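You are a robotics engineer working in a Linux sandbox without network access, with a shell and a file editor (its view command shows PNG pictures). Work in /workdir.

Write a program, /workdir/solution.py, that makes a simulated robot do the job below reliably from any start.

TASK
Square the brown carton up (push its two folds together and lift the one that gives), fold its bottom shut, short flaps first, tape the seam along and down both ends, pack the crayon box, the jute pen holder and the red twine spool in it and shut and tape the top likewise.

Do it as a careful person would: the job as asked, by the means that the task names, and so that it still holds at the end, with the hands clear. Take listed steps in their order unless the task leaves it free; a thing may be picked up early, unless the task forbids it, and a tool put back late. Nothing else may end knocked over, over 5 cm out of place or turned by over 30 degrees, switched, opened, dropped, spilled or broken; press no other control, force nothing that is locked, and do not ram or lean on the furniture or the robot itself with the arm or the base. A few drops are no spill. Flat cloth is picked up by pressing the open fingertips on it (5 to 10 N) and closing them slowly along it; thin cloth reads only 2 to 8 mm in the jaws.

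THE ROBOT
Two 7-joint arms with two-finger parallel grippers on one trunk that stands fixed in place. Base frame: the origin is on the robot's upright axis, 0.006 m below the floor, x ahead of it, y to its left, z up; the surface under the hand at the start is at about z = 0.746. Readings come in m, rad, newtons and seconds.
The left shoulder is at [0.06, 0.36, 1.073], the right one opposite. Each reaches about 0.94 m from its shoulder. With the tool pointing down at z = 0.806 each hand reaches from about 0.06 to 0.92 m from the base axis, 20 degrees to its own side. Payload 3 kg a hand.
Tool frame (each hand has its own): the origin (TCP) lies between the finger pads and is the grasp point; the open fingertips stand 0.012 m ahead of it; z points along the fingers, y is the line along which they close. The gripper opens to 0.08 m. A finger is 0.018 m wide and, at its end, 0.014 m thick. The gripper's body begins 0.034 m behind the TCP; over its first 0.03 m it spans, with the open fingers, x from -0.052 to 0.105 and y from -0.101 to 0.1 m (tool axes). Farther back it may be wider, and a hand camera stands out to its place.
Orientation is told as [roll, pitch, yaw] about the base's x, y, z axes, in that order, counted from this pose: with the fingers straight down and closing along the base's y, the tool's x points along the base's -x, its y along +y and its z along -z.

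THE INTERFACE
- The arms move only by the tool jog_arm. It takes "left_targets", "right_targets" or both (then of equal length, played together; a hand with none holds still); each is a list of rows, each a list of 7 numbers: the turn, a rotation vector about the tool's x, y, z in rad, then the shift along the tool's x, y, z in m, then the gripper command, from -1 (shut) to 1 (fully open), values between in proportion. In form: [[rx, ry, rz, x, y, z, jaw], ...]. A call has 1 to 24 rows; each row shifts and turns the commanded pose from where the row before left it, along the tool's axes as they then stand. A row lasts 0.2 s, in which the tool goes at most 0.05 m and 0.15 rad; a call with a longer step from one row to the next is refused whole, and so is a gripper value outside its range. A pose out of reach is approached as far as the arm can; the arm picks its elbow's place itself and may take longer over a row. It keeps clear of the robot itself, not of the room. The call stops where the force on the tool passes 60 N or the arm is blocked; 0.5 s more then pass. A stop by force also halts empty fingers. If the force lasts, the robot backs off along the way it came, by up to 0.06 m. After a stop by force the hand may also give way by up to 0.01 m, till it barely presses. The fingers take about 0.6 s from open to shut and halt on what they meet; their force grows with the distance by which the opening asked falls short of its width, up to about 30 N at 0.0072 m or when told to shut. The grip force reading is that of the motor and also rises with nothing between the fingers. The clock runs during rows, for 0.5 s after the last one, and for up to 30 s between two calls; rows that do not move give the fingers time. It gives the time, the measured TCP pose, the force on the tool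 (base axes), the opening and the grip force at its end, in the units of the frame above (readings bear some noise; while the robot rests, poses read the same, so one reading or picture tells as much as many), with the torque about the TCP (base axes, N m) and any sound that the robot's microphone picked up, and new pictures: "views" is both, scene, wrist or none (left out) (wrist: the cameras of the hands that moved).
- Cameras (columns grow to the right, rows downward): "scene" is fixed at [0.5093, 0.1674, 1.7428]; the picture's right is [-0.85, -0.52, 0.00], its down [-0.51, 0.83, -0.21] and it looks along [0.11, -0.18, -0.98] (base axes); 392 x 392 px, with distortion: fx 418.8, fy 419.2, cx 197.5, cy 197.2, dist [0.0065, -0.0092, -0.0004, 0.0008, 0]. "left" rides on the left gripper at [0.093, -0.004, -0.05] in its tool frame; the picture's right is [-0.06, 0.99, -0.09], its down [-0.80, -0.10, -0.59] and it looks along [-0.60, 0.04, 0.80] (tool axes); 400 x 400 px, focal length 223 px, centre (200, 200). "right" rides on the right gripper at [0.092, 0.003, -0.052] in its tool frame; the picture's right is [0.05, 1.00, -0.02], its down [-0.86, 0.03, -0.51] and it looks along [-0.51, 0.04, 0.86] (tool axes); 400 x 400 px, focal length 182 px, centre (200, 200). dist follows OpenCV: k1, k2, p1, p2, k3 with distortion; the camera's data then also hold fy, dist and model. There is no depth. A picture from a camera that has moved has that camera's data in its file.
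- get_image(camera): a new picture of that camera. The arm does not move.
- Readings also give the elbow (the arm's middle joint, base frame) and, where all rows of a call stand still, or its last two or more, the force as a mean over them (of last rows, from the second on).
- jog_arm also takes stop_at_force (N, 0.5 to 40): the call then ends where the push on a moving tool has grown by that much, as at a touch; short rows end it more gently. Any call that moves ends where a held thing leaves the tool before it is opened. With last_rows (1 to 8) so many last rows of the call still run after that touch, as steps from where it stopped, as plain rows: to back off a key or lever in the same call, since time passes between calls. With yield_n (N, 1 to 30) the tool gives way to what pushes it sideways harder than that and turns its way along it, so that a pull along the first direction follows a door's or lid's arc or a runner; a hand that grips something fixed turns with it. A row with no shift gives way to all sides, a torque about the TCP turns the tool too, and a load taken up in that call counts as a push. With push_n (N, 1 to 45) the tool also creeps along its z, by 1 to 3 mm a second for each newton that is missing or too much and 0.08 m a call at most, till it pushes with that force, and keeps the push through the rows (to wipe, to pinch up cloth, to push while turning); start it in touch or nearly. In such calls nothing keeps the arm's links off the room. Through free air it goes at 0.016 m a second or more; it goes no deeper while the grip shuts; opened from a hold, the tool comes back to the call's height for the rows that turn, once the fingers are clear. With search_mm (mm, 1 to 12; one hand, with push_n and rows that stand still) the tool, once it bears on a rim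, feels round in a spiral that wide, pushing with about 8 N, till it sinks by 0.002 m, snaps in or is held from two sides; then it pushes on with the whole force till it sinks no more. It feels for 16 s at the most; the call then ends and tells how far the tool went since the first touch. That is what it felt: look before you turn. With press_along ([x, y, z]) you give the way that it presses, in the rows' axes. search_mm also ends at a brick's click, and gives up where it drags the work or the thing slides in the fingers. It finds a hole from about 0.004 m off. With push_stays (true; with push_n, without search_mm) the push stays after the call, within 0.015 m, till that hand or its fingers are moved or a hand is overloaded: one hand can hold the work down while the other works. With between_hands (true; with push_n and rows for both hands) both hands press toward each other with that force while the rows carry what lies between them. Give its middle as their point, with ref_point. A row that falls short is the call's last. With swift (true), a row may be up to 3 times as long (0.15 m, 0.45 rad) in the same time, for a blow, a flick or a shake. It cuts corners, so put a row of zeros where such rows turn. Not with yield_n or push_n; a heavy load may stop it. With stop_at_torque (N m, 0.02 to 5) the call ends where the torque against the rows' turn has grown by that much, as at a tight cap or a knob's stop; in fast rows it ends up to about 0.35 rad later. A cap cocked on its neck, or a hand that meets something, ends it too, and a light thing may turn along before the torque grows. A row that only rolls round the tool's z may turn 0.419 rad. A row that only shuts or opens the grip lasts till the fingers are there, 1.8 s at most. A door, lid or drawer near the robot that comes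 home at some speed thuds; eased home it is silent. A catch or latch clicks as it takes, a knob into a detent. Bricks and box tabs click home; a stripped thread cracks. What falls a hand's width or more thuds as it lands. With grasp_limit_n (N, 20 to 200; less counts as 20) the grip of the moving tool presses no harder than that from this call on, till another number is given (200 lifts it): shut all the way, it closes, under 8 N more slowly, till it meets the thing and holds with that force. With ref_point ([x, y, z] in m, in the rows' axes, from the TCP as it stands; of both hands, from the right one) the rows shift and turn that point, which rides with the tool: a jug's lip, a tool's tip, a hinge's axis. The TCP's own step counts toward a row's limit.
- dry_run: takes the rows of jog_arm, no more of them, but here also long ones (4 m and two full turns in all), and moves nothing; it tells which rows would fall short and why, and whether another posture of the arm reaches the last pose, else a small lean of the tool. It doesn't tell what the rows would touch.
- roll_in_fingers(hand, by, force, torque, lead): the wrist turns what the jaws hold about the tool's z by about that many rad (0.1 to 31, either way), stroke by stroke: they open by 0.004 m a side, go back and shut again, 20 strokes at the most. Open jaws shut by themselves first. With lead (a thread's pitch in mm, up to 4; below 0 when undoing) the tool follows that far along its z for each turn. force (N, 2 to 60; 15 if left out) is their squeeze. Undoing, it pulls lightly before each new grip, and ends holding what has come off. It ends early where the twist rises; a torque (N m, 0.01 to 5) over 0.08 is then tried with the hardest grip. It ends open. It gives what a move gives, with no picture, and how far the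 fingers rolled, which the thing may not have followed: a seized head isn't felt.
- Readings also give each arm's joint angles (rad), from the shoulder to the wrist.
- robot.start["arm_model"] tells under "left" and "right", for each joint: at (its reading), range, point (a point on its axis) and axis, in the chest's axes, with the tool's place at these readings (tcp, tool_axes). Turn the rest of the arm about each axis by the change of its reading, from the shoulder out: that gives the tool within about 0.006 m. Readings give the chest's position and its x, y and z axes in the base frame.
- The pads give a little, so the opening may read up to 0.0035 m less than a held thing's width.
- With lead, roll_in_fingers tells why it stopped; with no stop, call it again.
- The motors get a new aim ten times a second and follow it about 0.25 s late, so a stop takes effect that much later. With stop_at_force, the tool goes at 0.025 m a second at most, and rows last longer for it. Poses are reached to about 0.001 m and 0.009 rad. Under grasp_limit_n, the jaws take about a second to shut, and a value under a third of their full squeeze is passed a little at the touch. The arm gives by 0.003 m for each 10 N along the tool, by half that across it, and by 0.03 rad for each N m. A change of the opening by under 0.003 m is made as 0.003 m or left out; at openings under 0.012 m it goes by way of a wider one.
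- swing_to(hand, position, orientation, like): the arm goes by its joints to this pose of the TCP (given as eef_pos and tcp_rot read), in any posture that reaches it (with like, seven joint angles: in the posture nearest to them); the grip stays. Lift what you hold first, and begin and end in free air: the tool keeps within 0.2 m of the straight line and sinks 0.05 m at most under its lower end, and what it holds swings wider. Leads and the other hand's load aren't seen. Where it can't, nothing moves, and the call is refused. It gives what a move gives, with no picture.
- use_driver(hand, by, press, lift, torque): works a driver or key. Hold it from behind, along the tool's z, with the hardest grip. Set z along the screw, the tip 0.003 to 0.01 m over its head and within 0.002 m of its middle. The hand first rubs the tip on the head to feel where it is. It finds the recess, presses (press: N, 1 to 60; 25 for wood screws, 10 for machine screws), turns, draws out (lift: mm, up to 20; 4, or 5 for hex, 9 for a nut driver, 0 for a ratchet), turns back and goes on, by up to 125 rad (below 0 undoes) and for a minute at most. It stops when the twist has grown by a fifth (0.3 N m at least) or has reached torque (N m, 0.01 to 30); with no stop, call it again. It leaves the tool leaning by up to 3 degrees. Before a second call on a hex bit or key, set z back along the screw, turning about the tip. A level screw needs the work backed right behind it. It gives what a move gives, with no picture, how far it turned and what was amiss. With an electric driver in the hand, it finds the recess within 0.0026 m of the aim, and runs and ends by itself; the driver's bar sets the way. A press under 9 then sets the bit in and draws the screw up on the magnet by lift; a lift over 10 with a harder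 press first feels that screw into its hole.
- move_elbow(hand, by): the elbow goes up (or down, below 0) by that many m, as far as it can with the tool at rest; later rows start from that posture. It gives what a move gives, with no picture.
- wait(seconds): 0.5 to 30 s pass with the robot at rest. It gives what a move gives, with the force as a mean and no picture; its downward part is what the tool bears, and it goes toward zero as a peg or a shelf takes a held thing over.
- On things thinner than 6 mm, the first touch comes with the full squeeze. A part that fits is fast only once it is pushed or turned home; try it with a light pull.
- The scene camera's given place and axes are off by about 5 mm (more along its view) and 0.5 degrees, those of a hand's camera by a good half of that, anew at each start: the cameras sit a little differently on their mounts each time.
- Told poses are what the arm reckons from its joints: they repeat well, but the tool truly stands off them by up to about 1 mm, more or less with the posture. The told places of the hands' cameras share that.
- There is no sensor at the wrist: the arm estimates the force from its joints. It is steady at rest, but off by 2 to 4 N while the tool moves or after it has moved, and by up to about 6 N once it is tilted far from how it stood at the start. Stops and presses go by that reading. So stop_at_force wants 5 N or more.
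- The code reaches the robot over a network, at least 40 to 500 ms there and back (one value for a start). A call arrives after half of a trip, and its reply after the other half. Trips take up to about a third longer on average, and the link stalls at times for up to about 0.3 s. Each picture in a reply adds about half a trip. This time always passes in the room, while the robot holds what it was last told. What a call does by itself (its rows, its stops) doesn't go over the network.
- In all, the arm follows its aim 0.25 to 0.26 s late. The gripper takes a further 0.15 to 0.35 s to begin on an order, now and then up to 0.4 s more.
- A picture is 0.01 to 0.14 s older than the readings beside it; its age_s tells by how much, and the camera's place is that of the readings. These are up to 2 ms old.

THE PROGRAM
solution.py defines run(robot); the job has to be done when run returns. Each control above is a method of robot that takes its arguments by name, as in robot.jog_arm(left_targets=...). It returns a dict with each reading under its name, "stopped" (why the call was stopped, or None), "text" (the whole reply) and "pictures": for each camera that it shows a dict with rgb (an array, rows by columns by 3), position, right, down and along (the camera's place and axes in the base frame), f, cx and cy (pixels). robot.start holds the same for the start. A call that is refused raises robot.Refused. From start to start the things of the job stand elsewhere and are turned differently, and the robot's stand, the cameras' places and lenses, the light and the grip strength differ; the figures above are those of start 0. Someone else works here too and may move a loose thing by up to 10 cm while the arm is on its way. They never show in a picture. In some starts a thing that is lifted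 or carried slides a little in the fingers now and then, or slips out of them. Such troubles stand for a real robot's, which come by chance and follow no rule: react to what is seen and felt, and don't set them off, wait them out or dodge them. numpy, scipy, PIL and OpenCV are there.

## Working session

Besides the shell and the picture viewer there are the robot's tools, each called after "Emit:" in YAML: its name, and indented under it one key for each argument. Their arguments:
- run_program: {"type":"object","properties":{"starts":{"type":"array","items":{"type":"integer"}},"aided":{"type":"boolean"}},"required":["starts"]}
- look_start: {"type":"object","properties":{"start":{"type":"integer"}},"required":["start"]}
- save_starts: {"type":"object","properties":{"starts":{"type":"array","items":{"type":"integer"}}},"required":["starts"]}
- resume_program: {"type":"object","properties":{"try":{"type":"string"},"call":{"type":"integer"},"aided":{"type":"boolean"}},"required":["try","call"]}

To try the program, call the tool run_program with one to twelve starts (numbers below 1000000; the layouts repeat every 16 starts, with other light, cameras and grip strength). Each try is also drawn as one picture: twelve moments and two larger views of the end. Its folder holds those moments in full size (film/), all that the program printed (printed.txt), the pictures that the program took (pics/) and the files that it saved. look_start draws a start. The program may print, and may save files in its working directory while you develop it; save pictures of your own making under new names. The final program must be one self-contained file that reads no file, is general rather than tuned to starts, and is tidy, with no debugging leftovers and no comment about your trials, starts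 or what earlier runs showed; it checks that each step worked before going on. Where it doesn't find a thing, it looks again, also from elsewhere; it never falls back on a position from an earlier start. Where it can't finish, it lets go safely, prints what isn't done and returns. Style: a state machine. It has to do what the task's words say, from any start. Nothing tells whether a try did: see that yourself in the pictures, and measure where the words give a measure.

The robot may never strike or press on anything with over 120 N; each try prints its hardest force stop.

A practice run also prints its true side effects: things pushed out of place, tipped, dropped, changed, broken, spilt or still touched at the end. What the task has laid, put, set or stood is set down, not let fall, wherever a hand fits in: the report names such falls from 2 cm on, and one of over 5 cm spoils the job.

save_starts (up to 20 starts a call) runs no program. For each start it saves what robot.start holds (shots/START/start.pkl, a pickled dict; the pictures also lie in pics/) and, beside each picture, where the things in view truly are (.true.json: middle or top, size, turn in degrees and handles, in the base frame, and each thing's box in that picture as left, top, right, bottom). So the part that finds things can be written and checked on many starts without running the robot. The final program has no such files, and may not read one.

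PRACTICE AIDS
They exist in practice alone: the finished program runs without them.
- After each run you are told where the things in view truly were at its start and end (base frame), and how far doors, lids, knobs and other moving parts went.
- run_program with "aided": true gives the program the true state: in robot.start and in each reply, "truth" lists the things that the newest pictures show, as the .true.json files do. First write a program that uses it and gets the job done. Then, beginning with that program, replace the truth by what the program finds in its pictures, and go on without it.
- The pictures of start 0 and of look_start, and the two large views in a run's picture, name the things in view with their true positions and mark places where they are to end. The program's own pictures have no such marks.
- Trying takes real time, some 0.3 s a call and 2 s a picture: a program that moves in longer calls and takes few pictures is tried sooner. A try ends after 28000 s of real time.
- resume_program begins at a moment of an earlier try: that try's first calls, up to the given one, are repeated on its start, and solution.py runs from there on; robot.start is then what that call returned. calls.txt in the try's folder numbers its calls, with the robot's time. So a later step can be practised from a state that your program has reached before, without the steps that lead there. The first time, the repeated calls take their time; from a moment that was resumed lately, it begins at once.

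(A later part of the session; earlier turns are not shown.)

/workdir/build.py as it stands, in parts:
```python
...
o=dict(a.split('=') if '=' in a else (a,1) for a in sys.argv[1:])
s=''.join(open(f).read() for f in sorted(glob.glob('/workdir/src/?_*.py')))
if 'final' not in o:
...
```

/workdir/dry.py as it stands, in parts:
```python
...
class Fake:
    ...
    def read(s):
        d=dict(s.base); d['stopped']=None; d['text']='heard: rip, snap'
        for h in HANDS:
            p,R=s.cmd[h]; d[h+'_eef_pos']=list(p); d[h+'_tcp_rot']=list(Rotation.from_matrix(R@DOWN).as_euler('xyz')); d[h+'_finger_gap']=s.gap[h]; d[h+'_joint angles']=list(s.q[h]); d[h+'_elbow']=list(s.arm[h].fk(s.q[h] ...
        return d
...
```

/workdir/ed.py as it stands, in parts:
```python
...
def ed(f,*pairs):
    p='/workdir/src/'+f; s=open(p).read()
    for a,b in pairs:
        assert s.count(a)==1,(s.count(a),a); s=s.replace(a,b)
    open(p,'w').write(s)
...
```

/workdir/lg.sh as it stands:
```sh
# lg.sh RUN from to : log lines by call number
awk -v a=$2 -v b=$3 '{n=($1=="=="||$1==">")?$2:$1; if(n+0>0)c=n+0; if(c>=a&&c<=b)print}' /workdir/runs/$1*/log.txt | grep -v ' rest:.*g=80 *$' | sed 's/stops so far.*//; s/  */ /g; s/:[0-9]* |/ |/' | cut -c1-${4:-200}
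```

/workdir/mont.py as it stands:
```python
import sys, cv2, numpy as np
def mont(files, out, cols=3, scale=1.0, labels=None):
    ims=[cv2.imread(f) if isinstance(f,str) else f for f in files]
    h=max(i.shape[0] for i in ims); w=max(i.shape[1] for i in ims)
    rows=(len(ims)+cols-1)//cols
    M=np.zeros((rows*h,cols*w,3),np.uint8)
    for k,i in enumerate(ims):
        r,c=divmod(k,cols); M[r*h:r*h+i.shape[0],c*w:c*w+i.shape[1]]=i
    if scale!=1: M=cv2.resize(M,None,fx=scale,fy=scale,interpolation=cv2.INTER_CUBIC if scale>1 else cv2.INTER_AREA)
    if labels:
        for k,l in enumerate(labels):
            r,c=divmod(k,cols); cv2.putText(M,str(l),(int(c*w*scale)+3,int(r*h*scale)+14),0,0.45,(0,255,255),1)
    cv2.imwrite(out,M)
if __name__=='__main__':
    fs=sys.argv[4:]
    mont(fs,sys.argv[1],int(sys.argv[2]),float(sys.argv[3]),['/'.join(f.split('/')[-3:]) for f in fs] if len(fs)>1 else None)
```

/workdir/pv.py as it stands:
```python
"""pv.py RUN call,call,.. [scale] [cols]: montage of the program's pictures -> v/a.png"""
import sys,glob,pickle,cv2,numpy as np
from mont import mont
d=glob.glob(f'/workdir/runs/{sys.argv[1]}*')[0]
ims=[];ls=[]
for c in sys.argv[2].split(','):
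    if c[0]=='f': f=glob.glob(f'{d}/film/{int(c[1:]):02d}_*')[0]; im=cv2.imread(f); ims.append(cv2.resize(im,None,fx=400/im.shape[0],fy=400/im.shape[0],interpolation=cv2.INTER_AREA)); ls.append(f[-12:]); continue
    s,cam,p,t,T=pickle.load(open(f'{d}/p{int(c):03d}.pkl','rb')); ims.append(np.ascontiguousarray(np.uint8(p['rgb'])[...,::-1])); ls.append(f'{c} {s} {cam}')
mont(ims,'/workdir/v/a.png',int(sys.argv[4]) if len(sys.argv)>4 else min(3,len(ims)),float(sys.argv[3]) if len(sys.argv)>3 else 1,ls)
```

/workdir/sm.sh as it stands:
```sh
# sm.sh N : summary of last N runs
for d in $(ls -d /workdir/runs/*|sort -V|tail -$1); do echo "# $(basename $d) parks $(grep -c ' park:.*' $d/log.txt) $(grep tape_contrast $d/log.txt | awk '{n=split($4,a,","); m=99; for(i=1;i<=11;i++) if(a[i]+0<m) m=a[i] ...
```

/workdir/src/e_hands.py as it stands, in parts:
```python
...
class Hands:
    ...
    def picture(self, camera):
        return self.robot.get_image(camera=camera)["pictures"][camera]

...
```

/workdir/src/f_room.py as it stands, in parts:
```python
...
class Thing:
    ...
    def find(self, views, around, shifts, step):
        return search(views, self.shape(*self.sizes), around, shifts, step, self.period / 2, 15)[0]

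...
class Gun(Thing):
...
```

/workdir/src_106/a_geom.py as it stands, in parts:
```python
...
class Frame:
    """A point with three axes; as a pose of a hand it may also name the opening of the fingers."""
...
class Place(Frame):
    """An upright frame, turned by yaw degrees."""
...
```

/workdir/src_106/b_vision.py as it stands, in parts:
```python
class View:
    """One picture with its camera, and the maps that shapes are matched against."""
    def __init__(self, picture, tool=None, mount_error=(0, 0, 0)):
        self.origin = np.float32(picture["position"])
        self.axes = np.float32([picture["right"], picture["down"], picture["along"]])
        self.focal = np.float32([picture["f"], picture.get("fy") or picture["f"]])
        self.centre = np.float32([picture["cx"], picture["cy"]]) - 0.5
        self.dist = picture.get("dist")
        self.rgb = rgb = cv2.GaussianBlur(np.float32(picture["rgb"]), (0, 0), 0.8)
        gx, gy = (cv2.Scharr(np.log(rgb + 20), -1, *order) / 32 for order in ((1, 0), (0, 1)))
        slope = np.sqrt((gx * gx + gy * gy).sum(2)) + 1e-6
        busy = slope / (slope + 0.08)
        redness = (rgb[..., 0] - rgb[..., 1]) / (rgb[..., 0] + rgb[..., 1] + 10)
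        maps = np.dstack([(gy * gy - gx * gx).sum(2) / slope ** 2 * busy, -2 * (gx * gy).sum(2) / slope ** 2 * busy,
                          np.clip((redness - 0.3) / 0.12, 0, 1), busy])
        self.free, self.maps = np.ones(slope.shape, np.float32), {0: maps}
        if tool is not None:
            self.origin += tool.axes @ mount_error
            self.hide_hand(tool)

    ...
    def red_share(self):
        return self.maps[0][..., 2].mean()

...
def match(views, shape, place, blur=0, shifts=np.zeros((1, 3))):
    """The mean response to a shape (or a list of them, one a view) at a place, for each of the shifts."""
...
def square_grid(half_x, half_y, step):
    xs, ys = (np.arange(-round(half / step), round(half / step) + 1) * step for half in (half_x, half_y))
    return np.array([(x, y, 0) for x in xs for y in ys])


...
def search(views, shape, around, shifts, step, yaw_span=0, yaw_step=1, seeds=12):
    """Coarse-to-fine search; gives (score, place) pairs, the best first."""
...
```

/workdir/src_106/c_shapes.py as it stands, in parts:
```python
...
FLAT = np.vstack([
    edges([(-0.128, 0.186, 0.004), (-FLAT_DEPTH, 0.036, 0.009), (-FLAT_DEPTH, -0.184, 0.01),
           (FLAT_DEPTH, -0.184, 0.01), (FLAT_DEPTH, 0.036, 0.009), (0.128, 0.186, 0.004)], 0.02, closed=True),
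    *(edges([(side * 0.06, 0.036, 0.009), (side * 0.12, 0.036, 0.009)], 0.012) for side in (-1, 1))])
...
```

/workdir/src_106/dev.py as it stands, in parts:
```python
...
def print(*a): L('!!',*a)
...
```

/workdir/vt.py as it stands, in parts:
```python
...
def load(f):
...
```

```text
start 148: the program ran to its end; ended at 763 s after 417 calls; force stops 0; side effects: none; picture: runs/110_start148/film.png
truly, at the start (base frame, m): brown carton middle [0.601, 0.001, 0.732], turned -69.0 degrees; crayon box middle [0.729, 0.299, 0.743], turned 104.0 degrees; brown carton inside top [0.557, -0.016, 0.809], turned -69.0 degrees; jute pen holder middle [0.537, 0.234, 0.764], turned -150.0 degrees; red twine spool middle [0.622, 0.339, 0.753], turned 15.0 degrees; brown carton back wall middle [0.655, -0.139, 0.741], turned to 178.0 degrees (shut 90.0, open 0.0); brown carton right wall middle [0.668, -0.172, 0.735], turned to 2.0 degrees (shut 90.0, open 0.0); brown carton back top flap middle [0.74, -0.106, 0.741], turned to 0.0 degrees (shut 90.0, open 0.0); brown carton back bottom flap middle [0.57, -0.172, 0.741], turned to 0.0 degrees (shut 90.0, open 0.0); brown carton right bottom flap middle [0.586, -0.203, 0.735], turned to -0.0 degrees (shut 90.0, open 0.0); brown carton left wall middle [0.589, 0.033, 0.739], turned to 2.0 degrees (shut 90.0, open 0.0); brown carton front top flap middle [0.686, 0.034, 0.732], turned to 0.0 degrees (shut 90.0, open 0.0); brown carton front bottom flap middle [0.516, -0.032, 0.732], turned to 0.0 degrees (shut 90.0, open 0.0); brown carton left top flap middle [0.67, 0.065, 0.739], turned to 0.0 degrees (shut 90.0, open 0.0); brown carton left bottom flap middle [0.507, 0.002, 0.739], turned to 0.0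 degrees (shut 90.0, open 0.0); red tape gun middle [0.677, -0.371, 0.76], turned 35.0 degrees
truly, at the end (base frame, m): brown carton middle [0.592, 0.066, 0.785], turned -8.0 degrees; brown carton left top flap middle [0.512, 0.001, 0.835], turned to 90.2 degrees (shut 90.0, open 0.0); brown carton front top flap middle [0.587, 0.028, 0.838], turned to 90.3 degrees (shut 90.0, open 0.0); brown carton back top flap middle [0.582, -0.049, 0.838], turned to 90.3 degrees (shut 90.0, open 0.0); brown carton back wall middle [0.577, -0.087, 0.785], turned to 92.6 degrees (shut 90.0, open 0.0); brown carton left wall middle [0.474, 0.005, 0.785], turned to 87.4 degrees (shut 90.0, open 0.0); brown carton right top flap middle [0.657, -0.022, 0.834], turned to 90.6 degrees (shut 90.0, open 0.0); brown carton right wall middle [0.695, -0.026, 0.785], turned to 87.4 degrees (shut 90.0, open 0.0)
truly, parts that move: brown carton back wall turns from 90 (shut) to 0 (open) degrees: 178 at the start, 83.9 to 178 on the way, 92.6 at the end; brown carton right wall turns from 90 (shut) to 0 (open) degrees: 2 at the start, 2 to 96.1 on the way, 87.4 at the end; brown carton back top flap turns from 90 (shut) to 0 (open) degrees: 0 at the start, -97 to 90.3 on the way, 90.3 at the end; brown carton back bottom flap turns from 90 (shut) to 0 (open) degrees: 0 at the start, -1.2 to 90.3 on the way, 90 at the end; brown carton right bottom flap turns from 90 (shut) to 0 (open) degrees: -0 at the start, -0 to 169.9 on the way, 89.7 at the end; brown carton left wall turns from 90 (shut) to 0 (open) degrees: 2 at the start, 2 to 96.1 on the way, 87.4 at the end; brown carton front top flap turns from 90 (shut) to 0 (open) degrees: 0 at the start, -96.7 to 90.3 on the way, 90.3 at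 the end; brown carton front bottom flap turns from 90 (shut) to 0 (open) degrees: 0 at the start, -1.2 to 90.3 on the way, 90 at the end

start 149: the program ran to its end; ended at 874 s after 414 calls; force stops 0; side effects: none; picture: runs/110_start149/film.png
truly, at the start (base frame, m): brown carton middle [0.632, -0.045, 0.744], turned -71.0 degrees; crayon box middle [0.731, 0.229, 0.754], turned -50.0 degrees; brown carton inside top [0.587, -0.06, 0.821], turned -71.0 degrees; jute pen holder middle [0.574, 0.218, 0.777], turned 55.0 degrees; red twine spool middle [0.576, 0.343, 0.763], turned 98.0 degrees; brown carton back bottom flap middle [0.594, -0.217, 0.753], turned to 0.0 degrees (shut 90.0, open 0.0); brown carton front bottom flap middle [0.545, -0.075, 0.744], turned to 0.0 degrees (shut 90.0, open 0.0); brown carton left bottom flap middle [0.538, -0.04, 0.751], turned to 0.0 degrees (shut 90.0, open 0.0); brown carton back wall middle [0.68, -0.187, 0.753], turned to 178.0 degrees (shut 90.0, open 0.0); brown carton right wall middle [0.692, -0.221, 0.747], turned to 2.0 degrees (shut 90.0, open 0.0); brown carton left wall middle [0.621, -0.012, 0.751], turned to 2.0 degrees (shut 90.0, open 0.0); brown carton back top flap middle [0.767, -0.158, 0.753], turned to 0.0 degrees (shut 90.0, open 0.0); brown carton front top flap middle [0.718, -0.016, 0.744], turned to 0.0 degrees (shut 90.0, open 0.0); red tape gun middle [0.603, -0.435, 0.771], turned 40.0 degrees; brown carton left top flap middle [0.703, 0.016, 0.751], turned to 0.0 degrees (shut 90.0, open 0.0); carton leaflet middle [0.921, -0.099, 0.875], turned -82.0 degrees
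truly, at the end (base frame, m): brown carton middle [0.535, 0.072, 0.797], turned -2.0 degrees; brown carton left top flap middle [0.462, -0.001, 0.846], turned to 91.1 degrees (shut 90.0, open 0.0); brown carton front top flap middle [0.534, 0.034, 0.85], turned to 90.4 degrees (shut 90.0, open 0.0); brown carton back top flap middle [0.537, -0.044, 0.85], turned to 90.3 degrees (shut 90.0, open 0.0); brown carton left wall middle [0.424, -0.001, 0.797], turned to 87.4 degrees (shut 90.0, open 0.0); brown carton back wall middle [0.536, -0.082, 0.797], turned to 92.6 degrees (shut 90.0, open 0.0); brown carton right top flap middle [0.609, -0.009, 0.845], turned to 91.7 degrees (shut 90.0, open 0.0)
truly, parts that move: brown carton back bottom flap turns from 90 (shut) to 0 (open) degrees: 0 at the start, -1.4 to 90.3 on the way, 90 at the end; brown carton front bottom flap turns from 90 (shut) to 0 (open) degrees: 0 at the start, -1.6 to 90.3 on the way, 90 at the end; brown carton left bottom flap turns from 90 (shut) to 0 (open) degrees: 0 at the start, 0 to 171.4 on the way, 89.7 at the end; brown carton back wall turns from 90 (shut) to 0 (open) degrees: 178 at the start, 84 to 178 on the way, 92.6 at the end; brown carton right wall turns from 90 (shut) to 0 (open) degrees: 2 at the start, 2 to 96 on the way, 87.4 at the end; brown carton left wall turns from 90 (shut) to 0 (open) degrees: 2 at the start, 2 to 96 on the way, 87.4 at the end; brown carton back top flap turns from 90 (shut) to 0 (open) degrees: 0 at the start, -96.7 to 90.4 on the way, 90.3 at the end; brown carton front top flap turns from 90 (shut) to 0 (open) degrees: 0 at the start, -97.4 to 90.4 on the way, 90.4 at the end

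start 154: the program ran to its end; ended at 931 s after 444 calls; force stops 0; side effects: none; picture: runs/110_start154/film.png
truly, at the start (base frame, m): brown carton middle [0.576, 0.106, 0.739], turned -81.0 degrees; crayon box middle [0.722, 0.372, 0.75], turned -163.0 degrees; brown carton inside top [0.529, 0.098, 0.816], turned -81.0 degrees; jute pen holder middle [0.534, 0.365, 0.775], turned -175.0 degrees; red twine spool middle [0.553, 0.463, 0.759], turned 148.0 degrees; brown carton back bottom flap middle [0.51, -0.057, 0.748], turned to 0.0 degrees (shut 90.0, open 0.0); brown carton right bottom flap middle [0.519, -0.091, 0.741], turned to -0.0 degrees (shut 90.0, open 0.0); brown carton front bottom flap middle [0.486, 0.091, 0.739], turned to 0.0 degrees (shut 90.0, open 0.0); brown carton back wall middle [0.6, -0.042, 0.748], turned to 178.0 degrees (shut 90.0, open 0.0); brown carton left bottom flap middle [0.484, 0.126, 0.746], turned to 0.0 degrees (shut 90.0, open 0.0); brown carton right wall middle [0.605, -0.077, 0.741], turned to 2.0 degrees (shut 90.0, open 0.0); brown carton left wall middle [0.57, 0.14, 0.746], turned to 2.0 degrees (shut 90.0, open 0.0); brown carton back top flap middle [0.69, -0.028, 0.748], turned to 0.0 degrees (shut 90.0, open 0.0); brown carton right top flap middle [0.692, -0.063, 0.741], turned to -0.0 degrees (shut 90.0, open 0.0); brown carton front top flap middle [0.666, 0.12, 0.739], turned to 0.0 degrees (shut 90.0, open 0.0); brown carton left top flap middle [0.656, 0.154, 0.746], turned to 0.0 degrees (shut 90.0, open 0.0)
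truly, at the end (base frame, m): brown carton middle [0.569, 0.087, 0.792], turned -14.0 degrees; brown carton left top flap middle [0.483, 0.03, 0.84], turned to 91.5 degrees (shut 90.0, open 0.0); brown carton front top flap middle [0.56, 0.05, 0.845], turned to 90.4 degrees (shut 90.0, open 0.0); brown carton back top flap middle [0.548, -0.027, 0.845], turned to 90.3 degrees (shut 90.0, open 0.0); brown carton left wall middle [0.446, 0.037, 0.792], turned to 87.5 degrees (shut 90.0, open 0.0); brown carton back wall middle [0.539, -0.064, 0.792], turned to 92.5 degrees (shut 90.0, open 0.0); brown carton right top flap middle [0.626, -0.008, 0.841], turned to 90.9 degrees (shut 90.0, open 0.0); brown carton right wall middle [0.663, -0.015, 0.792], turned to 87.5 degrees (shut 90.0, open 0.0)
truly, parts that move: brown carton back bottom flap turns from 90 (shut) to 0 (open) degrees: 0 at the start, -2 to 90.4 on the way, 90 at the end; brown carton right bottom flap turns from 90 (shut) to 0 (open) degrees: -0 at the start, -0 to 172 on the way, 89.7 at the end; brown carton front bottom flap turns from 90 (shut) to 0 (open) degrees: 0 at the start, -2 to 90.4 on the way, 90 at the end; brown carton back wall turns from 90 (shut) to 0 (open) degrees: 178 at the start, 87.5 to 178 on the way, 92.5 at the end; brown carton left bottom flap turns from 90 (shut) to 0 (open) degrees: 0 at the start, 0 to 171.8 on the way, 89.7 at the end; brown carton right wall turns from 90 (shut) to 0 (open) degrees: 2 at the start, 2 to 92.5 on the way, 87.5 at the end; brown carton left wall turns from 90 (shut) to 0 (open) degrees: 2 at the start, 2 to 92.5 on the way, 87.5 at the end; brown carton back top flap turns from 90 (shut) to 0 (open) degrees: 0 at the start, -96.9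 to 90.4 on the way, 90.3 at the end

start 155: the program ran to its end; ended at 977 s after 548 calls; force stops 0; side effects: none; picture: runs/110_start155/film.png
truly, at the start (base frame, m): brown carton middle [0.604, 0.11, 0.74], turned -91.0 degrees; crayon box middle [0.735, 0.303, 0.75], turned -153.0 degrees; brown carton inside top [0.557, 0.11, 0.817], turned -91.0 degrees; jute pen holder middle [0.598, 0.411, 0.771], turned 32.0 degrees; red twine spool middle [0.477, 0.39, 0.76], turned 40.0 degrees; brown carton back bottom flap middle [0.511, -0.039, 0.75], turned to 0.0 degrees (shut 90.0, open 0.0); brown carton back wall middle [0.603, -0.04, 0.75], turned to 178.0 degrees (shut 90.0, open 0.0); brown carton front bottom flap middle [0.513, 0.11, 0.74], turned to 0.0 degrees (shut 90.0, open 0.0); brown carton left bottom flap middle [0.517, 0.146, 0.747], turned to 0.0 degrees (shut 90.0, open 0.0); brown carton left wall middle [0.604, 0.145, 0.747], turned to 2.0 degrees (shut 90.0, open 0.0); brown carton back top flap middle [0.694, -0.041, 0.75], turned to 0.0 degrees (shut 90.0, open 0.0); brown carton front top flap middle [0.695, 0.109, 0.74], turned to 0.0 degrees (shut 90.0, open 0.0); brown carton left top flap middle [0.692, 0.144, 0.747], turned to 0.0 degrees (shut 90.0, open 0.0); red tape gun middle [0.697, -0.279, 0.768], turned 58.0 degrees; carton leaflet middle [0.946, 0.07, 0.871], turned -86.0 degrees
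truly, at the end (base frame, m): brown carton middle [0.565, 0.073, 0.794], turned -4.0 degrees; brown carton left top flap middle [0.49, 0.002, 0.843], turned to 90.2 degrees (shut 90.0, open 0.0); brown carton front top flap middle [0.563, 0.035, 0.847], turned to 90.4 degrees (shut 90.0, open 0.0); brown carton back top flap middle [0.564, -0.043, 0.847], turned to 90.3 degrees (shut 90.0, open 0.0); brown carton left wall middle [0.452, 0.003, 0.794], turned to 87.5 degrees (shut 90.0, open 0.0); brown carton back wall middle [0.562, -0.081, 0.794], turned to 92.5 degrees (shut 90.0, open 0.0); brown carton right top flap middle [0.637, -0.01, 0.842], turned to 90.6 degrees (shut 90.0, open 0.0); red tape gun middle [0.694, -0.275, 0.768], turned 57.0 degrees
truly, parts that move: brown carton back bottom flap turns from 90 (shut) to 0 (open) degrees: 0 at the start, -1.5 to 90.3 on the way, 90 at the end; brown carton back wall turns from 90 (shut) to 0 (open) degrees: 178 at the start, 86.7 to 178 on the way, 92.5 at the end; brown carton front bottom flap turns from 90 (shut) to 0 (open) degrees: 0 at the start, -1.6 to 90.3 on the way, 90.2 at the end; brown carton left bottom flap turns from 90 (shut) to 0 (open) degrees: 0 at the start, 0 to 170 on the way, 89.7 at the end; brown carton left wall turns from 90 (shut) to 0 (open) degrees: 2 at the start, 2 to 93.3 on the way, 87.5 at the end; brown carton back top flap turns from 90 (shut) to 0 (open) degrees: 0 at the start, -97 to 90.3 on the way, 90.3 at the end; brown carton front top flap turns from 90 (shut) to 0 (open) degrees: 0 at the start, -96.5 to 90.4 on the way, 90.4 at the end; brown carton left top flap turns from 90 (shut) to 0 (open) degrees: 0 at the start, 0 to 169.6 on the way, 90.2 at the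 end

start 200: the program ran to its end; ended at 1067 s after 505 calls; force stops 0; side effects: none; picture: runs/110_start200/film.png
truly, at the start (base frame, m): brown carton middle [0.493, -0.445, 0.733], turned -132.0 degrees; crayon box middle [0.751, -0.341, 0.742], turned -10.0 degrees; brown carton inside top [0.458, -0.413, 0.81], turned -132.0 degrees; jute pen holder middle [0.569, -0.279, 0.765], turned 153.0 degrees; red twine spool middle [0.693, -0.146, 0.753], turned 11.0 degrees; brown carton back wall middle [0.392, -0.556, 0.742], turned to 178.0 degrees (shut 90.0, open 0.0); brown carton left wall middle [0.516, -0.419, 0.739], turned to 2.0 degrees (shut 90.0, open 0.0); brown carton back top flap middle [0.46, -0.617, 0.742], turned to 0.0 degrees (shut 90.0, open 0.0); brown carton back bottom flap middle [0.324, -0.494, 0.742], turned to 0.0 degrees (shut 90.0, open 0.0); brown carton right wall middle [0.368, -0.582, 0.735], turned to 2.0 degrees (shut 90.0, open 0.0); brown carton front top flap middle [0.56, -0.506, 0.733], turned to 0.0 degrees (shut 90.0, open 0.0); brown carton front bottom flap middle [0.425, -0.383, 0.733], turned to 0.0 degrees (shut 90.0, open 0.0); brown carton left top flap middle [0.581, -0.477, 0.739], turned to 0.0 degrees (shut 90.0, open 0.0); brown carton left bottom flap middle [0.451, -0.36, 0.739], turned to 0.0 degrees (shut 90.0, open 0.0); brown carton right top flap middle [0.433, -0.64, 0.735], turned to -0.0 degrees (shut 90.0, open 0.0); brown carton right bottom flap middle [0.304, -0.523, 0.735], turned to -0.0 degrees (shut 90.0, open 0.0)
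truly, at the end (base frame, m): brown carton middle [0.555, -0.188, 0.786], turned 2.0 degrees; brown carton left top flap middle [0.487, -0.266, 0.835], turned to 90.4 degrees (shut 90.0, open 0.0); brown carton front top flap middle [0.556, -0.226, 0.839], turned to 90.3 degrees (shut 90.0, open 0.0); brown carton back top flap middle [0.565, -0.303, 0.839], turned to 90.3 degrees (shut 90.0, open 0.0); brown carton back wall middle [0.566, -0.342, 0.786], turned to 92.5 degrees (shut 90.0, open 0.0); brown carton left wall middle [0.449, -0.269, 0.786], turned to 87.5 degrees (shut 90.0, open 0.0)
truly, parts that move: brown carton back wall turns from 90 (shut) to 0 (open) degrees: 178 at the start, 85 to 178 on the way, 92.5 at the end; brown carton left wall turns from 90 (shut) to 0 (open) degrees: 2 at the start, 2 to 95 on the way, 87.5 at the end; brown carton back top flap turns from 90 (shut) to 0 (open) degrees: 0 at the start, -96.6 to 90.4 on the way, 90.3 at the end; brown carton back bottom flap turns from 90 (shut) to 0 (open) degrees: 0 at the start, -0.1 to 90.3 on the way, 90 at the end; brown carton right wall turns from 90 (shut) to 0 (open) degrees: 2 at the start, 2 to 95 on the way, 87.5 at the end; brown carton front top flap turns from 90 (shut) to 0 (open) degrees: 0 at the start, -97.7 to 90.3 on the way, 90.3 at the end; brown carton front bottom flap turns from 90 (shut) to 0 (open) degrees: 0 at the start, 0 to 90.4 on the way, 90 at the end; brown carton left top flap turns from 90 (shut) to 0 (open) degrees: 0 at the start, 0 to 167.6 on the way, 90.4 at the end
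```

```bash
cd /workdir && bash sm.sh 12 | cut -c1-150
```

```text
# 110_start137 parks 3 [219: 26 40,40 24,23][440: 24 41,35 20,20] snaps 2
    117 !! fold_short: the short flaps do not stay level
    440 !! Done.
# 110_start142 parks 2 [170: 35 40,38 27,27][435: 33 40,38 24,23] snaps 2
    240 !! pack: stopped in row 15 (left hand): the held thing left the tool
    435 !! Done.
# 110_start143 parks 2 [193: 39 48,44 30,29][456: 38 41,39 26,26] snaps 2
    360 !! tape: stopped in row 6 (right hand): the held thing left the tool
    456 !! Done.
# 110_start144 parks 4 [218: 43 54,52 30,28][457: 43 50,48 24,23] snaps 2
    457 !! Done.
# 110_start145 parks 0  snaps 0
    21 !! make_room: the tape gun is not where it was seen
    55 !! retrieve: the tape gun is not to be seen
    89 !! retrieve: the tape gun is not to be seen
    123 !! retrieve: the tape gun is not to be seen
    157 !! retrieve: the tape gun is not to be seen
    159 !! Not done: squaring the carton, shutting and taping the bottom, packing the crayon box, packing the twine spool, packing
# 110_start146 parks 3 [244: 32 42,42 25,23][498: 29 40,39 24,22] snaps 2
    148 !! tape: stopped in row 7 (right hand): the held thing left the tool
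    314 !! pack: stopped in row 6 (left hand): the held thing left the tool
    498 !! Done.
# 110_start147 parks 2 [198: 35 44,42 28,29][421: 35 38,37 24,23] snaps 2
    24 !! make_room: stopped in row 4 (right hand): the held thing left the tool
    421 !! Done.
# 110_start148 parks 2 [190: 41 55,55 29,30][417: 39 54,53 26,25] snaps 2
    417 !! Done.
# 110_start149 parks 2 [186: 36 40,41 29,26][414: 34 40,39 24,25] snaps 2
    414 !! Done.
# 110_start154 parks 1 [220: 26 41,42 27,26][444: 26 35,34 24,23] snaps 2
    86 !! fold_short: the short flaps bind
    444 !! Done.
# 110_start155 parks 2 [187: 38 46,44 29,29][468: 26 2,2 1,0][548: 37 47,46 27,25] snaps 2
    236 !! pack: stopped in row 7 (left hand): the held thing left the tool
    468 !! check_tape: the strip is not whole
    548 !! Done.
# 110_start200 parks 4 [235: 34 38,39 29,29][505: 32 39,38 26,25] snaps 2
    284 !! pack: stopped in row 4 (right hand): the held thing left the tool
    505 !! Done.
```

```bash
cd /workdir && bash lg.sh 110_start145 0 37 170 | grep -v "let_go\|retrace\|stand_back"; python3 pv.py 110_start145 2,3,4,9,21,27 0.8 6; python3 - <<'E'
import pickle
for n in (3,4,8,9): print(pickle.load(open(f'/workdir/runs/110_start145/p{n:03d}.pkl','rb'))[3][3])
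E
```

```text
== 0 survey t=0 
 > 9 find tape gun 0.41 559,-330,746/-38.0
 > 9 find twine spool 0.33 666,359,746/-2.8
 > 9 find pen holder 0.40 501,282,746/-2.8
 > 9 find crayon box 0.24 760,282,746/83.4
== 9 feel_table t=10 
 11 feel_table | r 529,-498,773 F=1,-2,0 g=20 T=-0.00 
 13 feel_table | r 529,-499,759 e=0,0,16 r=0 F=1,0,0 g=20 T=0.04 row 6 (right hand): changed by as much as was asked; the com 
 14 feel_table | r 528,-498,1008 F=0,0,-1 g=20 T=0.06 
 > 14 choose_work_place work 545,0,747/-4.0 flat 617,-61,747/4.2 table 417,33,747/-2.8 leaflet 832,-25,747/-0.6
== 14 make_room t=34 
 15 make_way | l 350,270,1080 F=2,-1,-2 g=80 
 17 approach | r 564,-335,996 F=1,-1,0 g=60 
 19 approach | r 565,-336,906 F=1,-1,-2 g=60 
 > 20 find tape gun 0.43 558,-328,747/-38.0
 > 20 find tape gun 0.43 558,-328,747/-38.0
!! make_room: the tape gun is not where it was seen
== 23 recover t=46 
== 23 retrieve t=46 
 24 make_way | l 350,270,1080 F=1,-2,-2 g=80 
 25 look_down | r 570,-335,1057 F=0,-1,0 g=80 
 27 look_down | r 569,-335,1057 F=1,-2,0 g=80 
 > 28 find tape gun 0.44 559,-328,747/-38.0
 > 28 find tape gun 0.14 658,-435,747/123.3
 > 28 find tape gun 0.13 519,-314,747/50.2
 > 28 find tape gun 0.12 554,-348,747/46.4
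 > 28 find tape gun 0.15 530,-323,747/47.3
 > 32 find tape gun 0.14 781,6,747/-91.9
 > 32 find tape gun 0.13 788,13,747/89.1
 > 32 find tape gun 0.16 379,-25,747/13.1
 > 32 find tape gun 0.15 409,66,747/-32.8
 > 32 find tape gun 0.16 714,-537,747/-160.3
 33 make_way | l 350,269,1080 F=-1,-1,-1 g=80 
 34 look_down | r 720,-543,1059 F=-1,1,1 g=80 
 36 look_down | r 721,-542,1057 F=-1,0,-1 g=80 
 > 37 find tape gun 0.17 560,-381,747/-359.5
 > 37 find tape gun 0.11 557,-369,747/-331.9
 > 37 find tape gun 0.15 564,-382,747/-138.7
 > 37 find tape gun 0.12 584,-412,747/-126.6
 > 37 find tape gun 0.13 628,-601,747/-271.9
[0. 0. 0.]
[0. 0. 0.]
[ 0.00205212  0.00168326 -0.00374105]
[ 0.00058623 -0.00059975  0.0010472 ]Traceback (most recent call last):
  File "/workdir/pv.py", line 8, in <module>
    s,cam,p,t,T=pickle.load(open(f'{d}/p{int(c):03d}.pkl','rb')); ims.append(np.ascontiguousarray(np.uint8(p['rgb'])[...,::-1])); ls.append(f'{c} {s} {cam}')
                            ~~~~^^^^^^^^^^^^^^^^^^^^^^^^^^^^^^^
FileNotFoundError: [Errno 2] No such file or directory: '/workdir/runs/110_start145/p021.pkl'
```

View /workdir/v/a.png

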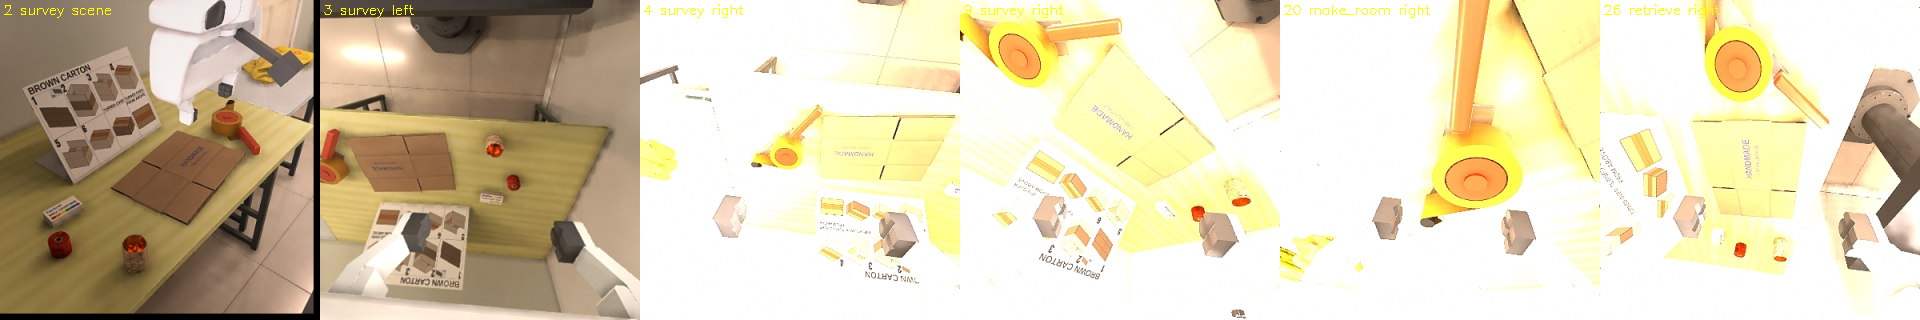

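```bash
cd /workdir && python3 pv.py 110_start145 2,3,4,9,20,26 0.8 6; cat > marg.py <<'E'
import glob,re,numpy as np
S={};F={}
for f in sorted(glob.glob('/workdir/runs/0[89][0-9]_*/log.txt')+glob.glob('/workdir/runs/1[0-9][0-9]_*/log.txt')):
    st=f.split('start')[1][:-8]; ls=open(f).read().splitlines()
    for i,l in enumerate(ls):
        m=re.match(r'\s*> (\d+) find (\w+ \w+) ([-\d.]+)',l)
        if m and i+2<len(ls) and 'find' in ls[i+1] and 'find' not in ls[i-1] and 'find' not in ls[i+2]:
            s=max(float(m[3]),float(ls[i+1].split()[5])); where='in' if ' put:' in ls[i-1] else 'ap' if 'approach' in ls[i-1] else None
            if where:
                D=S if 'polish' in ls[i+2] else F
                D.setdefault((m[2],where),{}).setdefault(st,[]).append(s)
        m=re.match(r'\s*> (\d+) fitted ([\d.]+) (\w+)',l)
        if m: S.setdefault(('carton',m[3]),{}).setdefault(st,[]).append(float(m[2]))
        m=re.match(r'\s*> (\d+) hunt (\w+)',l)
        if m and m[2]!='None':
            sc=[float(x.split()[5]) for x in ls[i-5:i] if f'> {m[1]} find' in x]
            S.setdefault(('hunt',m[2]),{}).setdefault(st,[]).append(max(sc))
for k,v in sorted(S.items()): print(k,len(v),'med',np.median([min(b) for b in v.values()]).round(2),' '.join(f'{a}:{b}' for b,a in sorted((min(b),a) for a,b in v.items())[:6]))
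print('REJECTED')
for k,v in sorted(F.items()): print(k,' '.join(f'{a}:{b}' for b,a in sorted((max(b),a) for a,b in v.items())[::-1]))
E
python3 marg.py
```

```text
('carton', 'across') 117 med 0.5 168:0.41 184:0.41 127:0.42 134:0.42 52:0.42 106:0.43
('carton', 'along') 118 med 0.34 42:0.28 103:0.29 106:0.29 127:0.29 155:0.29 92:0.29
('carton', 'lying') 116 med 0.49 136:0.27 56:0.28 139:0.3 106:0.31 50:0.31 52:0.35
('carton', 'on') 112 med 0.4 61:0.32 88:0.33 106:0.34 155:0.34 75:0.34 105:0.35
('crayon box', 'ap') 114 med 0.34 119:0.26 113:0.27 39:0.27 71:0.27 76:0.27 140:0.28
('crayon box', 'in') 110 med 0.52 38:0.39 155:0.41 86:0.41 97:0.41 123:0.42 140:0.42
('hunt', 'CrayonBox') 7 med 0.45 155:0.41 200:0.42 100:0.45 61:0.45 70:0.45 125:0.46
('hunt', 'FlippedGun') 6 med 0.41 77:0.37 49:0.38 98:0.4 117:0.42 60:0.42 83:0.43
('hunt', 'Gun') 24 med 0.64 98:0.56 131:0.57 61:0.57 100:0.58 111:0.58 107:0.6
('hunt', 'Holder') 3 med 0.51 139:0.47 110:0.51 111:0.53
('hunt', 'Spool') 12 med 0.57 154:0.53 146:0.55 93:0.55 100:0.56 48:0.56 112:0.57
('hunt', 'Toppled') 2 med 0.4 68:0.39 107:0.4
('hunt', 'ToppledGun') 1 med 0.39 107:0.39
('pen holder', 'ap') 116 med 0.44 43:0.37 80:0.37 168:0.38 50:0.38 57:0.38 113:0.39
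('pen holder', 'in') 110 med 0.49 147:0.42 103:0.43 51:0.43 71:0.43 117:0.44 135:0.44
('tape gun', 'ap') 116 med 0.62 83:0.27 77:0.28 98:0.28 107:0.3 68:0.33 117:0.37
('twine spool', 'ap') 114 med 0.54 152:0.44 48:0.44 57:0.45 105:0.46 121:0.46 141:0.46
('twine spool', 'in') 110 med 0.53 53:0.48 100:0.49 123:0.49 135:0.49 140:0.49 141:0.49
REJECTED
('tape gun', 'ap') 145:0.43 107:0.27 98:0.26 68:0.25
```

View /workdir/v/a.png

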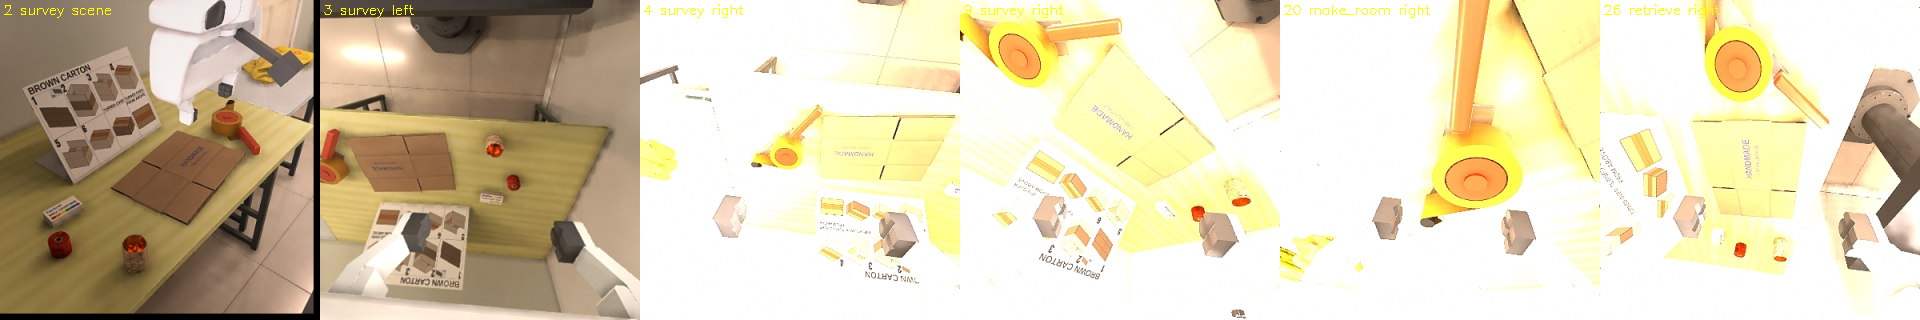

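```bash
cd /workdir && cat vt.py; cat > expo.py <<'E'
import glob,numpy as np,cv2,os
D={}
for d in sorted(glob.glob('/workdir/runs/*_start*')):
    st=int(d.split('start')[1])
    for cam in('left','right','scene'):
        fs=sorted(glob.glob(f'{d}/pics/*_{cam}.png'))
        if len(fs)>D.get((st,cam),(0,))[0] and fs[0].endswith(f'000_{cam}.png'): D[st,cam]=(len(fs),fs)
R=[]
for (st,cam),(n,fs) in D.items():
    ims=[cv2.imread(f) for f in fs[::max(1,n//12)]]
    c=[(im[...,2]>=250).mean() for im in ims]; m=[im.mean() for im in ims]
    R.append((st,cam,np.median(c),max(c),np.median(m),m[0]))
print(len(R))
for r in sorted(R,key=lambda r:-r[2])[:14]: print('%d %s clip med %.2f max %.2f mean %.0f first %.0f'%r)
print()
for r in sorted(R,key=lambda r:r[4])[:6]: print('%d %s clip med %.2f max %.2f mean %.0f first %.0f'%r)
print(np.percentile([r[3] for r in R if r[1]!='scene'],[50,75,90,95,99]))
E
python3 expo.py; python3 - <<'E'
import cv2,numpy as np
cv2.imwrite('/workdir/v/a.png',np.hstack([cv2.resize(cv2.imread(f'/workdir/runs/110_start145/pics/000_{c}.png'),(300,300)) for c in('scene','left','right')]))
E
```

```text
import pickle,glob,time,sys
exec(open('src/a_geom.py').read()+open('src/b_vision.py').read()+open('src/c_shapes.py').read())
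from mont import mont
np.set_printoptions(precision=3,suppress=True,linewidth=170)
def cam(p): return np.array(p['position']),np.column_stack([p['right'],p['down'],p['along']])
def load(f):
    D=pickle.load(open(f,'rb')); V={}; r=D[0][3]; M={}
    for c in HANDS:
        o,Rc=cam(D[0][1][c]); M[c]=(Rc.T@(np.array(r[c+'_eef_pos'])-o),Rc.T@Rotation.from_euler('xyz',r[c+'_tcp_rot']).as_matrix()@DOWN)
    for tag,P,T,r in D:
        for c,p in P.items():
            o,Rc=cam(p); v=View(p,None if c=='scene' else (o+Rc@M[c][0],Rc@M[c][1],0.04 if (tag,c)==('folds','left') else 0.08)); v.raw=p['rgb']; v.c=c; v.pic=p
            if c!='scene': v.tool=Frame(o+Rc@M[c][0],Rc@M[c][1])
            V.setdefault(tag,[]).append(v)
    for c in HANDS:
        e=mount_error([(View(v.pic),v.tool) for v in V['start']+V['survey'] if v.c==c])
        for v in sum(V.values(),[]):
            if v.c==c: v.origin+=v.tool.axes@e
    return V,D[-1][2]
def tplace(t,zt): return Place(vec(*t['centre'][:2],zt),t['yaw'])
def draw(v,items,k=2):
    im=cv2.resize((v.raw[:,:,::-1]*(0.6+0.4*v.free[...,None])).astype(np.uint8),None,fx=k,fy=k,interpolation=cv2.INTER_CUBIC)
    for sh,pl in items:
        for p,s in zip(v.pixels(pl.world(sh[:,:3])),sh):
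            if abs(p).max()<2000: cv2.circle(im,tuple(np.int32((p+.5)*k)),1,(0,255,0) if not s[6:].any() else (255,255,0) if s[6:].sum()>0 else (255,0,0),-1)
    return im
def truths(T):
    zt=T['brown carton']['foot_top_z'][0]; o={'flat':tplace(T['brown carton'],zt).moved(0.075,yaw=90)}
    if 'carton leaflet' in T: o['leaflet']=tplace(T['carton leaflet'],zt).moved(yaw=90).moved(-0.0965)
    if 'red tape gun' in T: o['gun']=tplace(T['red tape gun'],zt).moved(-0.0405,-0.0175)
    for k,n in(('spool','red twine spool'),('holder','jute pen holder'),('box','crayon box')):
        if n in T: o[k]=tplace(T[n],zt)
    return o,zt
def rep(n,F,t):
    s,p=F[0]; o=[q for q in F if q[1].distance(p)>0.02]
    e=f"{np.int32(np.round(t.local(p.point)[:2]*1000))} {wrap(p.yaw-t.yaw,180 if n=='box' else 360 if n in('flat','gun','leaflet') else .01):.1f}" if t else f'{p.point[:2]} {p.yaw:.0f}'
    return f"{n} {s:.2f}/{o[0][0] if o else 0:.2f} {e}"
435
145 right clip med 0.95 max 0.97 mean 242 first 233
120 scene clip med 0.66 max 0.73 mean 207 first 202
62 scene clip med 0.37 max 0.65 mean 180 first 165
149 scene clip med 0.30 max 0.31 mean 172 first 172
48 left clip med 0.29 max 0.48 mean 161 first 185
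168 right clip med 0.27 max 0.41 mean 153 first 162
78 right clip med 0.25 max 0.67 mean 153 first 151
38 right clip med 0.24 max 0.44 mean 159 first 162
21 scene clip med 0.24 max 0.25 mean 146 first 146
124 left clip med 0.23 max 0.33 mean 163 first 171
85 scene clip med 0.21 max 0.21 mean 160 first 158
123 scene clip med 0.21 max 0.21 mean 162 first 163
32 left clip med 0.20 max 0.35 mean 162 first 179
27 right clip med 0.20 max 0.64 mean 149 first 168

69 right clip med 0.00 max 0.00 mean 91 first 112
168 left clip med 0.00 max 0.00 mean 93 first 97
42 right clip med 0.00 max 0.00 mean 93 first 109
146 scene clip med 0.00 max 0.00 mean 98 first 98
87 left clip med 0.00 max 0.00 mean 99 first 95
61 right clip med 0.00 max 0.00 mean 100 first 113
[0.0930875  0.19344375 0.38426188 0.47105375 0.60250594]
```

View /workdir/v/a.png

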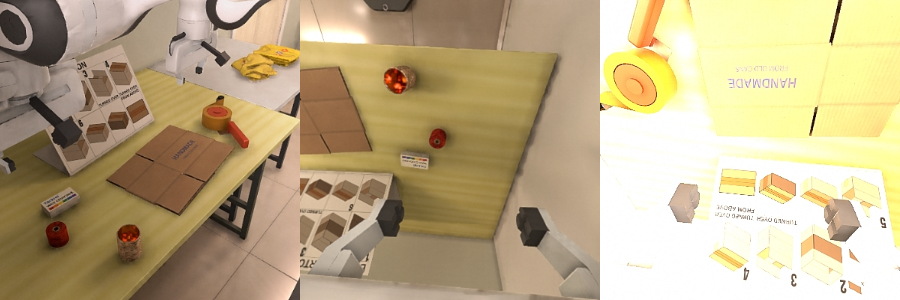

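```bash
cd /workdir && grep -n "def tape_contrast" -A22 src/d_carton.py; cat > gam.py <<'E'
import pickle,glob
exec(''.join(open(f).read() for f in sorted(glob.glob('/workdir/src/?_*.py'))))
def view(n,g,run='110_start145'):
    s,c,p,t,T=pickle.load(open(f'/workdir/runs/{run}/p{n:03d}.pkl','rb')); p=dict(p); p['rgb']=255*(np.float32(p['rgb'])/255)**g
    return View(p,Frame(*t[:3]),t[3])
for g in (1,1.5,2,2.5,3,4):
    gun=Place((.558,-.328,.747),-38); o=[]
    for n in(20,26,28): o.append(Gun().find([view(n,g)],gun,square_grid(.016,.016,.008),.008)[0])
    o.append(search([view(9,g)],FLAT,Place((.617,-.061,.747),4.2),square_grid(.012,.012,.006),.006,6,2)[0][0])
    for T,xy in((Spool,(.667,.366)),(Holder,(.503,.285)),(CrayonBox,(.757,.284))): o.append(T().find([view(26,g)],Place((*xy,.747)),square_grid(.008,.008,.004),.004)[0])
    print(g,np.round(o,2),round(view(20,g).red_share(),3))
E
python3 gam.py; bash lg.sh 110_start155 425 468 190 | grep -v "press_roller\|push_at\|rest \|> .*find\|polish"
```

```text
85:    def tape_contrast(self, views):
86-        """How much more orange the seam's line is than the board beside it, from down one end to down the other."""
87-        line = [(vec(x, 0, self.top), Z) for x in np.linspace(-0.1, 0.1, 11)]
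88-        line += [(vec(end * (HALF_LENGTH + 0.002), 0, self.top - down), end * X) for end in (-1, 1) for down in (0.018, 0.032)]
89-        across = np.outer((-0.008, 0.008, -0.045, 0.045), Y)
90-        contrast = np.zeros((len(line), len(views)))
91-        for (i, (point, normal)), (j, view) in product(enumerate(line), enumerate(views)):
92-            if unit(self.place.local(view.origin) - point) @ normal > 0.2:
93-                red, _, blue = view.sample(view.rgb, view.pixels(self.place.world(point + across))).T
94-                orange = np.log(np.maximum(red - blue, 0) + 10)
95-                contrast[i, j] = orange[:2].min() - orange[2:].mean()
96-        return contrast.max(1)
97-
98-    def with_flap(self, index, angle):
99-        return replace(self, flaps=tuple(angle if i == index else old for i, old in enumerate(self.flaps)))
100-
101-    def fitted(self, views):
102-        """The carton in this stance as the views show it, and how well they do."""
103-        near = square_grid(0.12, 0.12, 0.012)
104-        carton = replace(self, place=search(views, self.shape(views), self.place, near, 0.012, 42, 6)[0][1])
105-        for _ in range(2):
106-            if carton.stance == "lying":
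107-                carton = max((replace(carton, skew=skew) for skew in range(-74, 76, 2)),
1 [0.43 0.43 0.44 0.47 0.35 0.47 0.2 ] 0.0
1.5 [0.46 0.46 0.5  0.54 0.31 0.59 0.24] 0.003
2 [0.56 0.53 0.61 0.58 0.3  0.6  0.26] 0.022
2.5 [0.69 0.6  0.69 0.62 0.31 0.61 0.28] 0.044
3 [0.72 0.61 0.74 0.64 0.31 0.61 0.29] 0.053
4 [0.72 0.64 0.75 0.67 0.32 0.61 0.31] 0.06
 430 lay_leg | r 294,11,910 F=-4,1,-2 g=22 T=0.81 
 438 lay_leg | r 280,12,885 e=-3,-1,0 r=1 F=-7,0,-2 g=22 T=0.62 
 445 lay_leg | r 268,12,859 e=-3,-1,1 r=1 F=-5,0,-3 g=22 T=0.36 
 448 lay_strip | r 366,7,968 F=-6,-1,-4 g=22 T=0.81 
 449 lay_strip | r 392,5,978 F=-6,1,-4 g=23 T=0.97 
 450 lay_strip | r 339,8,969 F=1,2,-4 g=23 T=0.25 
 451 leave_seam | l 508,239,968 F=1,0,2 g=60 
 452 tape | r 340,8,1079 F=0,2,-4 g=23 T=0.17 
 454 tape | r 691,-314,1048 F=0,0,-3 g=22 T=-0.01 
 455 put | r 690,-314,788 F=-1,-1,0 g=22 T=-0.10 
 456 put | r 689,-314,788 e=-1,0,22 r=0 F=-2,1,-2 g=22 T=-0.08 row 3 (right hand): changed by as much as was asked; the com 
 457 put | r 690,-314,788 F=0,0,1 g=36 
 458 put | r 690,-314,988 F=-1,0,0 g=36 
== 458 check_tape t=808 
 > 468 fitted 0.29 along 563,-4,739/-4.4 (90, 90, 90, 90) skew -2 moved -1,1
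 > 468 tape_contrast 37,43,51,56,64,78,67,45,46,42,26,2,2,1,0
!! check_tape: the strip is not whole
```

```bash
cd /workdir && python3 - <<'E'
from ed import *
ed('b_vision.py',
('''        self.rgb = rgb = cv2.GaussianBlur(np.float32(picture["rgb"]), (0, 0), 0.8)
''','''        self.rgb = cv2.GaussianBlur(np.float32(picture["rgb"]), (0, 0), 0.8)
        rgb = 255 * (self.rgb / 255) ** np.float32(np.interp(self.rgb.mean(), (205, 235), (1, 3)))  # darkens a washed-out picture
'''))
E
bash lg.sh 110_start155 370 429 170 | grep -v "push_at\|rest \|> .*find\|polish"; ls runs/110_start155/p3[789]*.pkl runs/110_start155/p4[56]*.pkl runs/110_start155/p54*.pkl | xargs -n1 basename | tr '\n' ' '
```

```text
 > 373 fitted 0.45 along 564,-5,739/-3.4 (93, 90, 42, 45) skew -2 moved 0,1
== 373 tape t=666 
 374 tape | l 451,275,1078 F=-1,1,2 g=80 
 376 approach | r 704,-337,988 F=0,2,0 g=60 
 378 approach | r 704,-337,898 F=0,0,2 g=60 
 380 approach | r 703,-335,818 F=0,1,1 g=60 
 382 take | r 703,-336,769 F=0,0,2 g=60 
 383 take | r 702,-336,769 F=-1,0,1 g=22 T=-0.30 
 > 384 red_share 0.182
 385 tape | r 702,-336,818 F=1,2,-4 g=22 T=-0.03 
 387 tape | r 755,-15,1102 F=1,0,-4 g=22 T=0.05 
 > 388 red_share 0.121
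 389 hold_seam | l 494,-1,921 F=-1,2,2 g=80 
 390 hold_seam | l 495,-2,860 e=1,-1,10 r=0 F=-3,4,22 g=76 
 391 lay_strip | r 804,-18,954 F=0,0,-4 g=22 T=-0.03 
 402 lay_leg | r 812,-19,967 F=7,0,-6 g=22 T=-0.93 
 413 lay_leg | r 831,-21,943 F=5,-1,-4 g=22 T=-0.76 
 dry right hand would fall short: row 1 (row 1: joint 7 at its end (1 is at the shoulder); short by 0.028 m and 0.07 rad; no clear posture reaches the last pose from here
 416 lay_strip | r 743,-14,1028 F=-1,0,-5 g=22 T=-0.06 
 417 land_roller | r 742,-14,1019 F=1,0,2 g=22 T=0.43 
 418 lay_strip | r 642,-9,1034 F=2,0,3 g=22 T=0.19 
 419 leave_seam | l 508,239,969 F=0,0,2 g=80 
 421 lay_strip | r 341,8,986 F=0,2,-2 g=23 T=-0.01 
 422 hold_seam | l 604,0,926 F=0,1,2 g=60 
 423 hold_seam | l 605,-1,863 e=0,-1,7 r=0 F=-2,2,17 g=60 
 424 lay_strip | r 300,10,984 F=0,1,-3 g=22 T=0.06 
p372.pkl p373.pkl p379.pkl p381.pkl p384.pkl p388.pkl p462.pkl p463.pkl p467.pkl p468.pkl p542.pkl p543.pkl p547.pkl p548.pkl 
```

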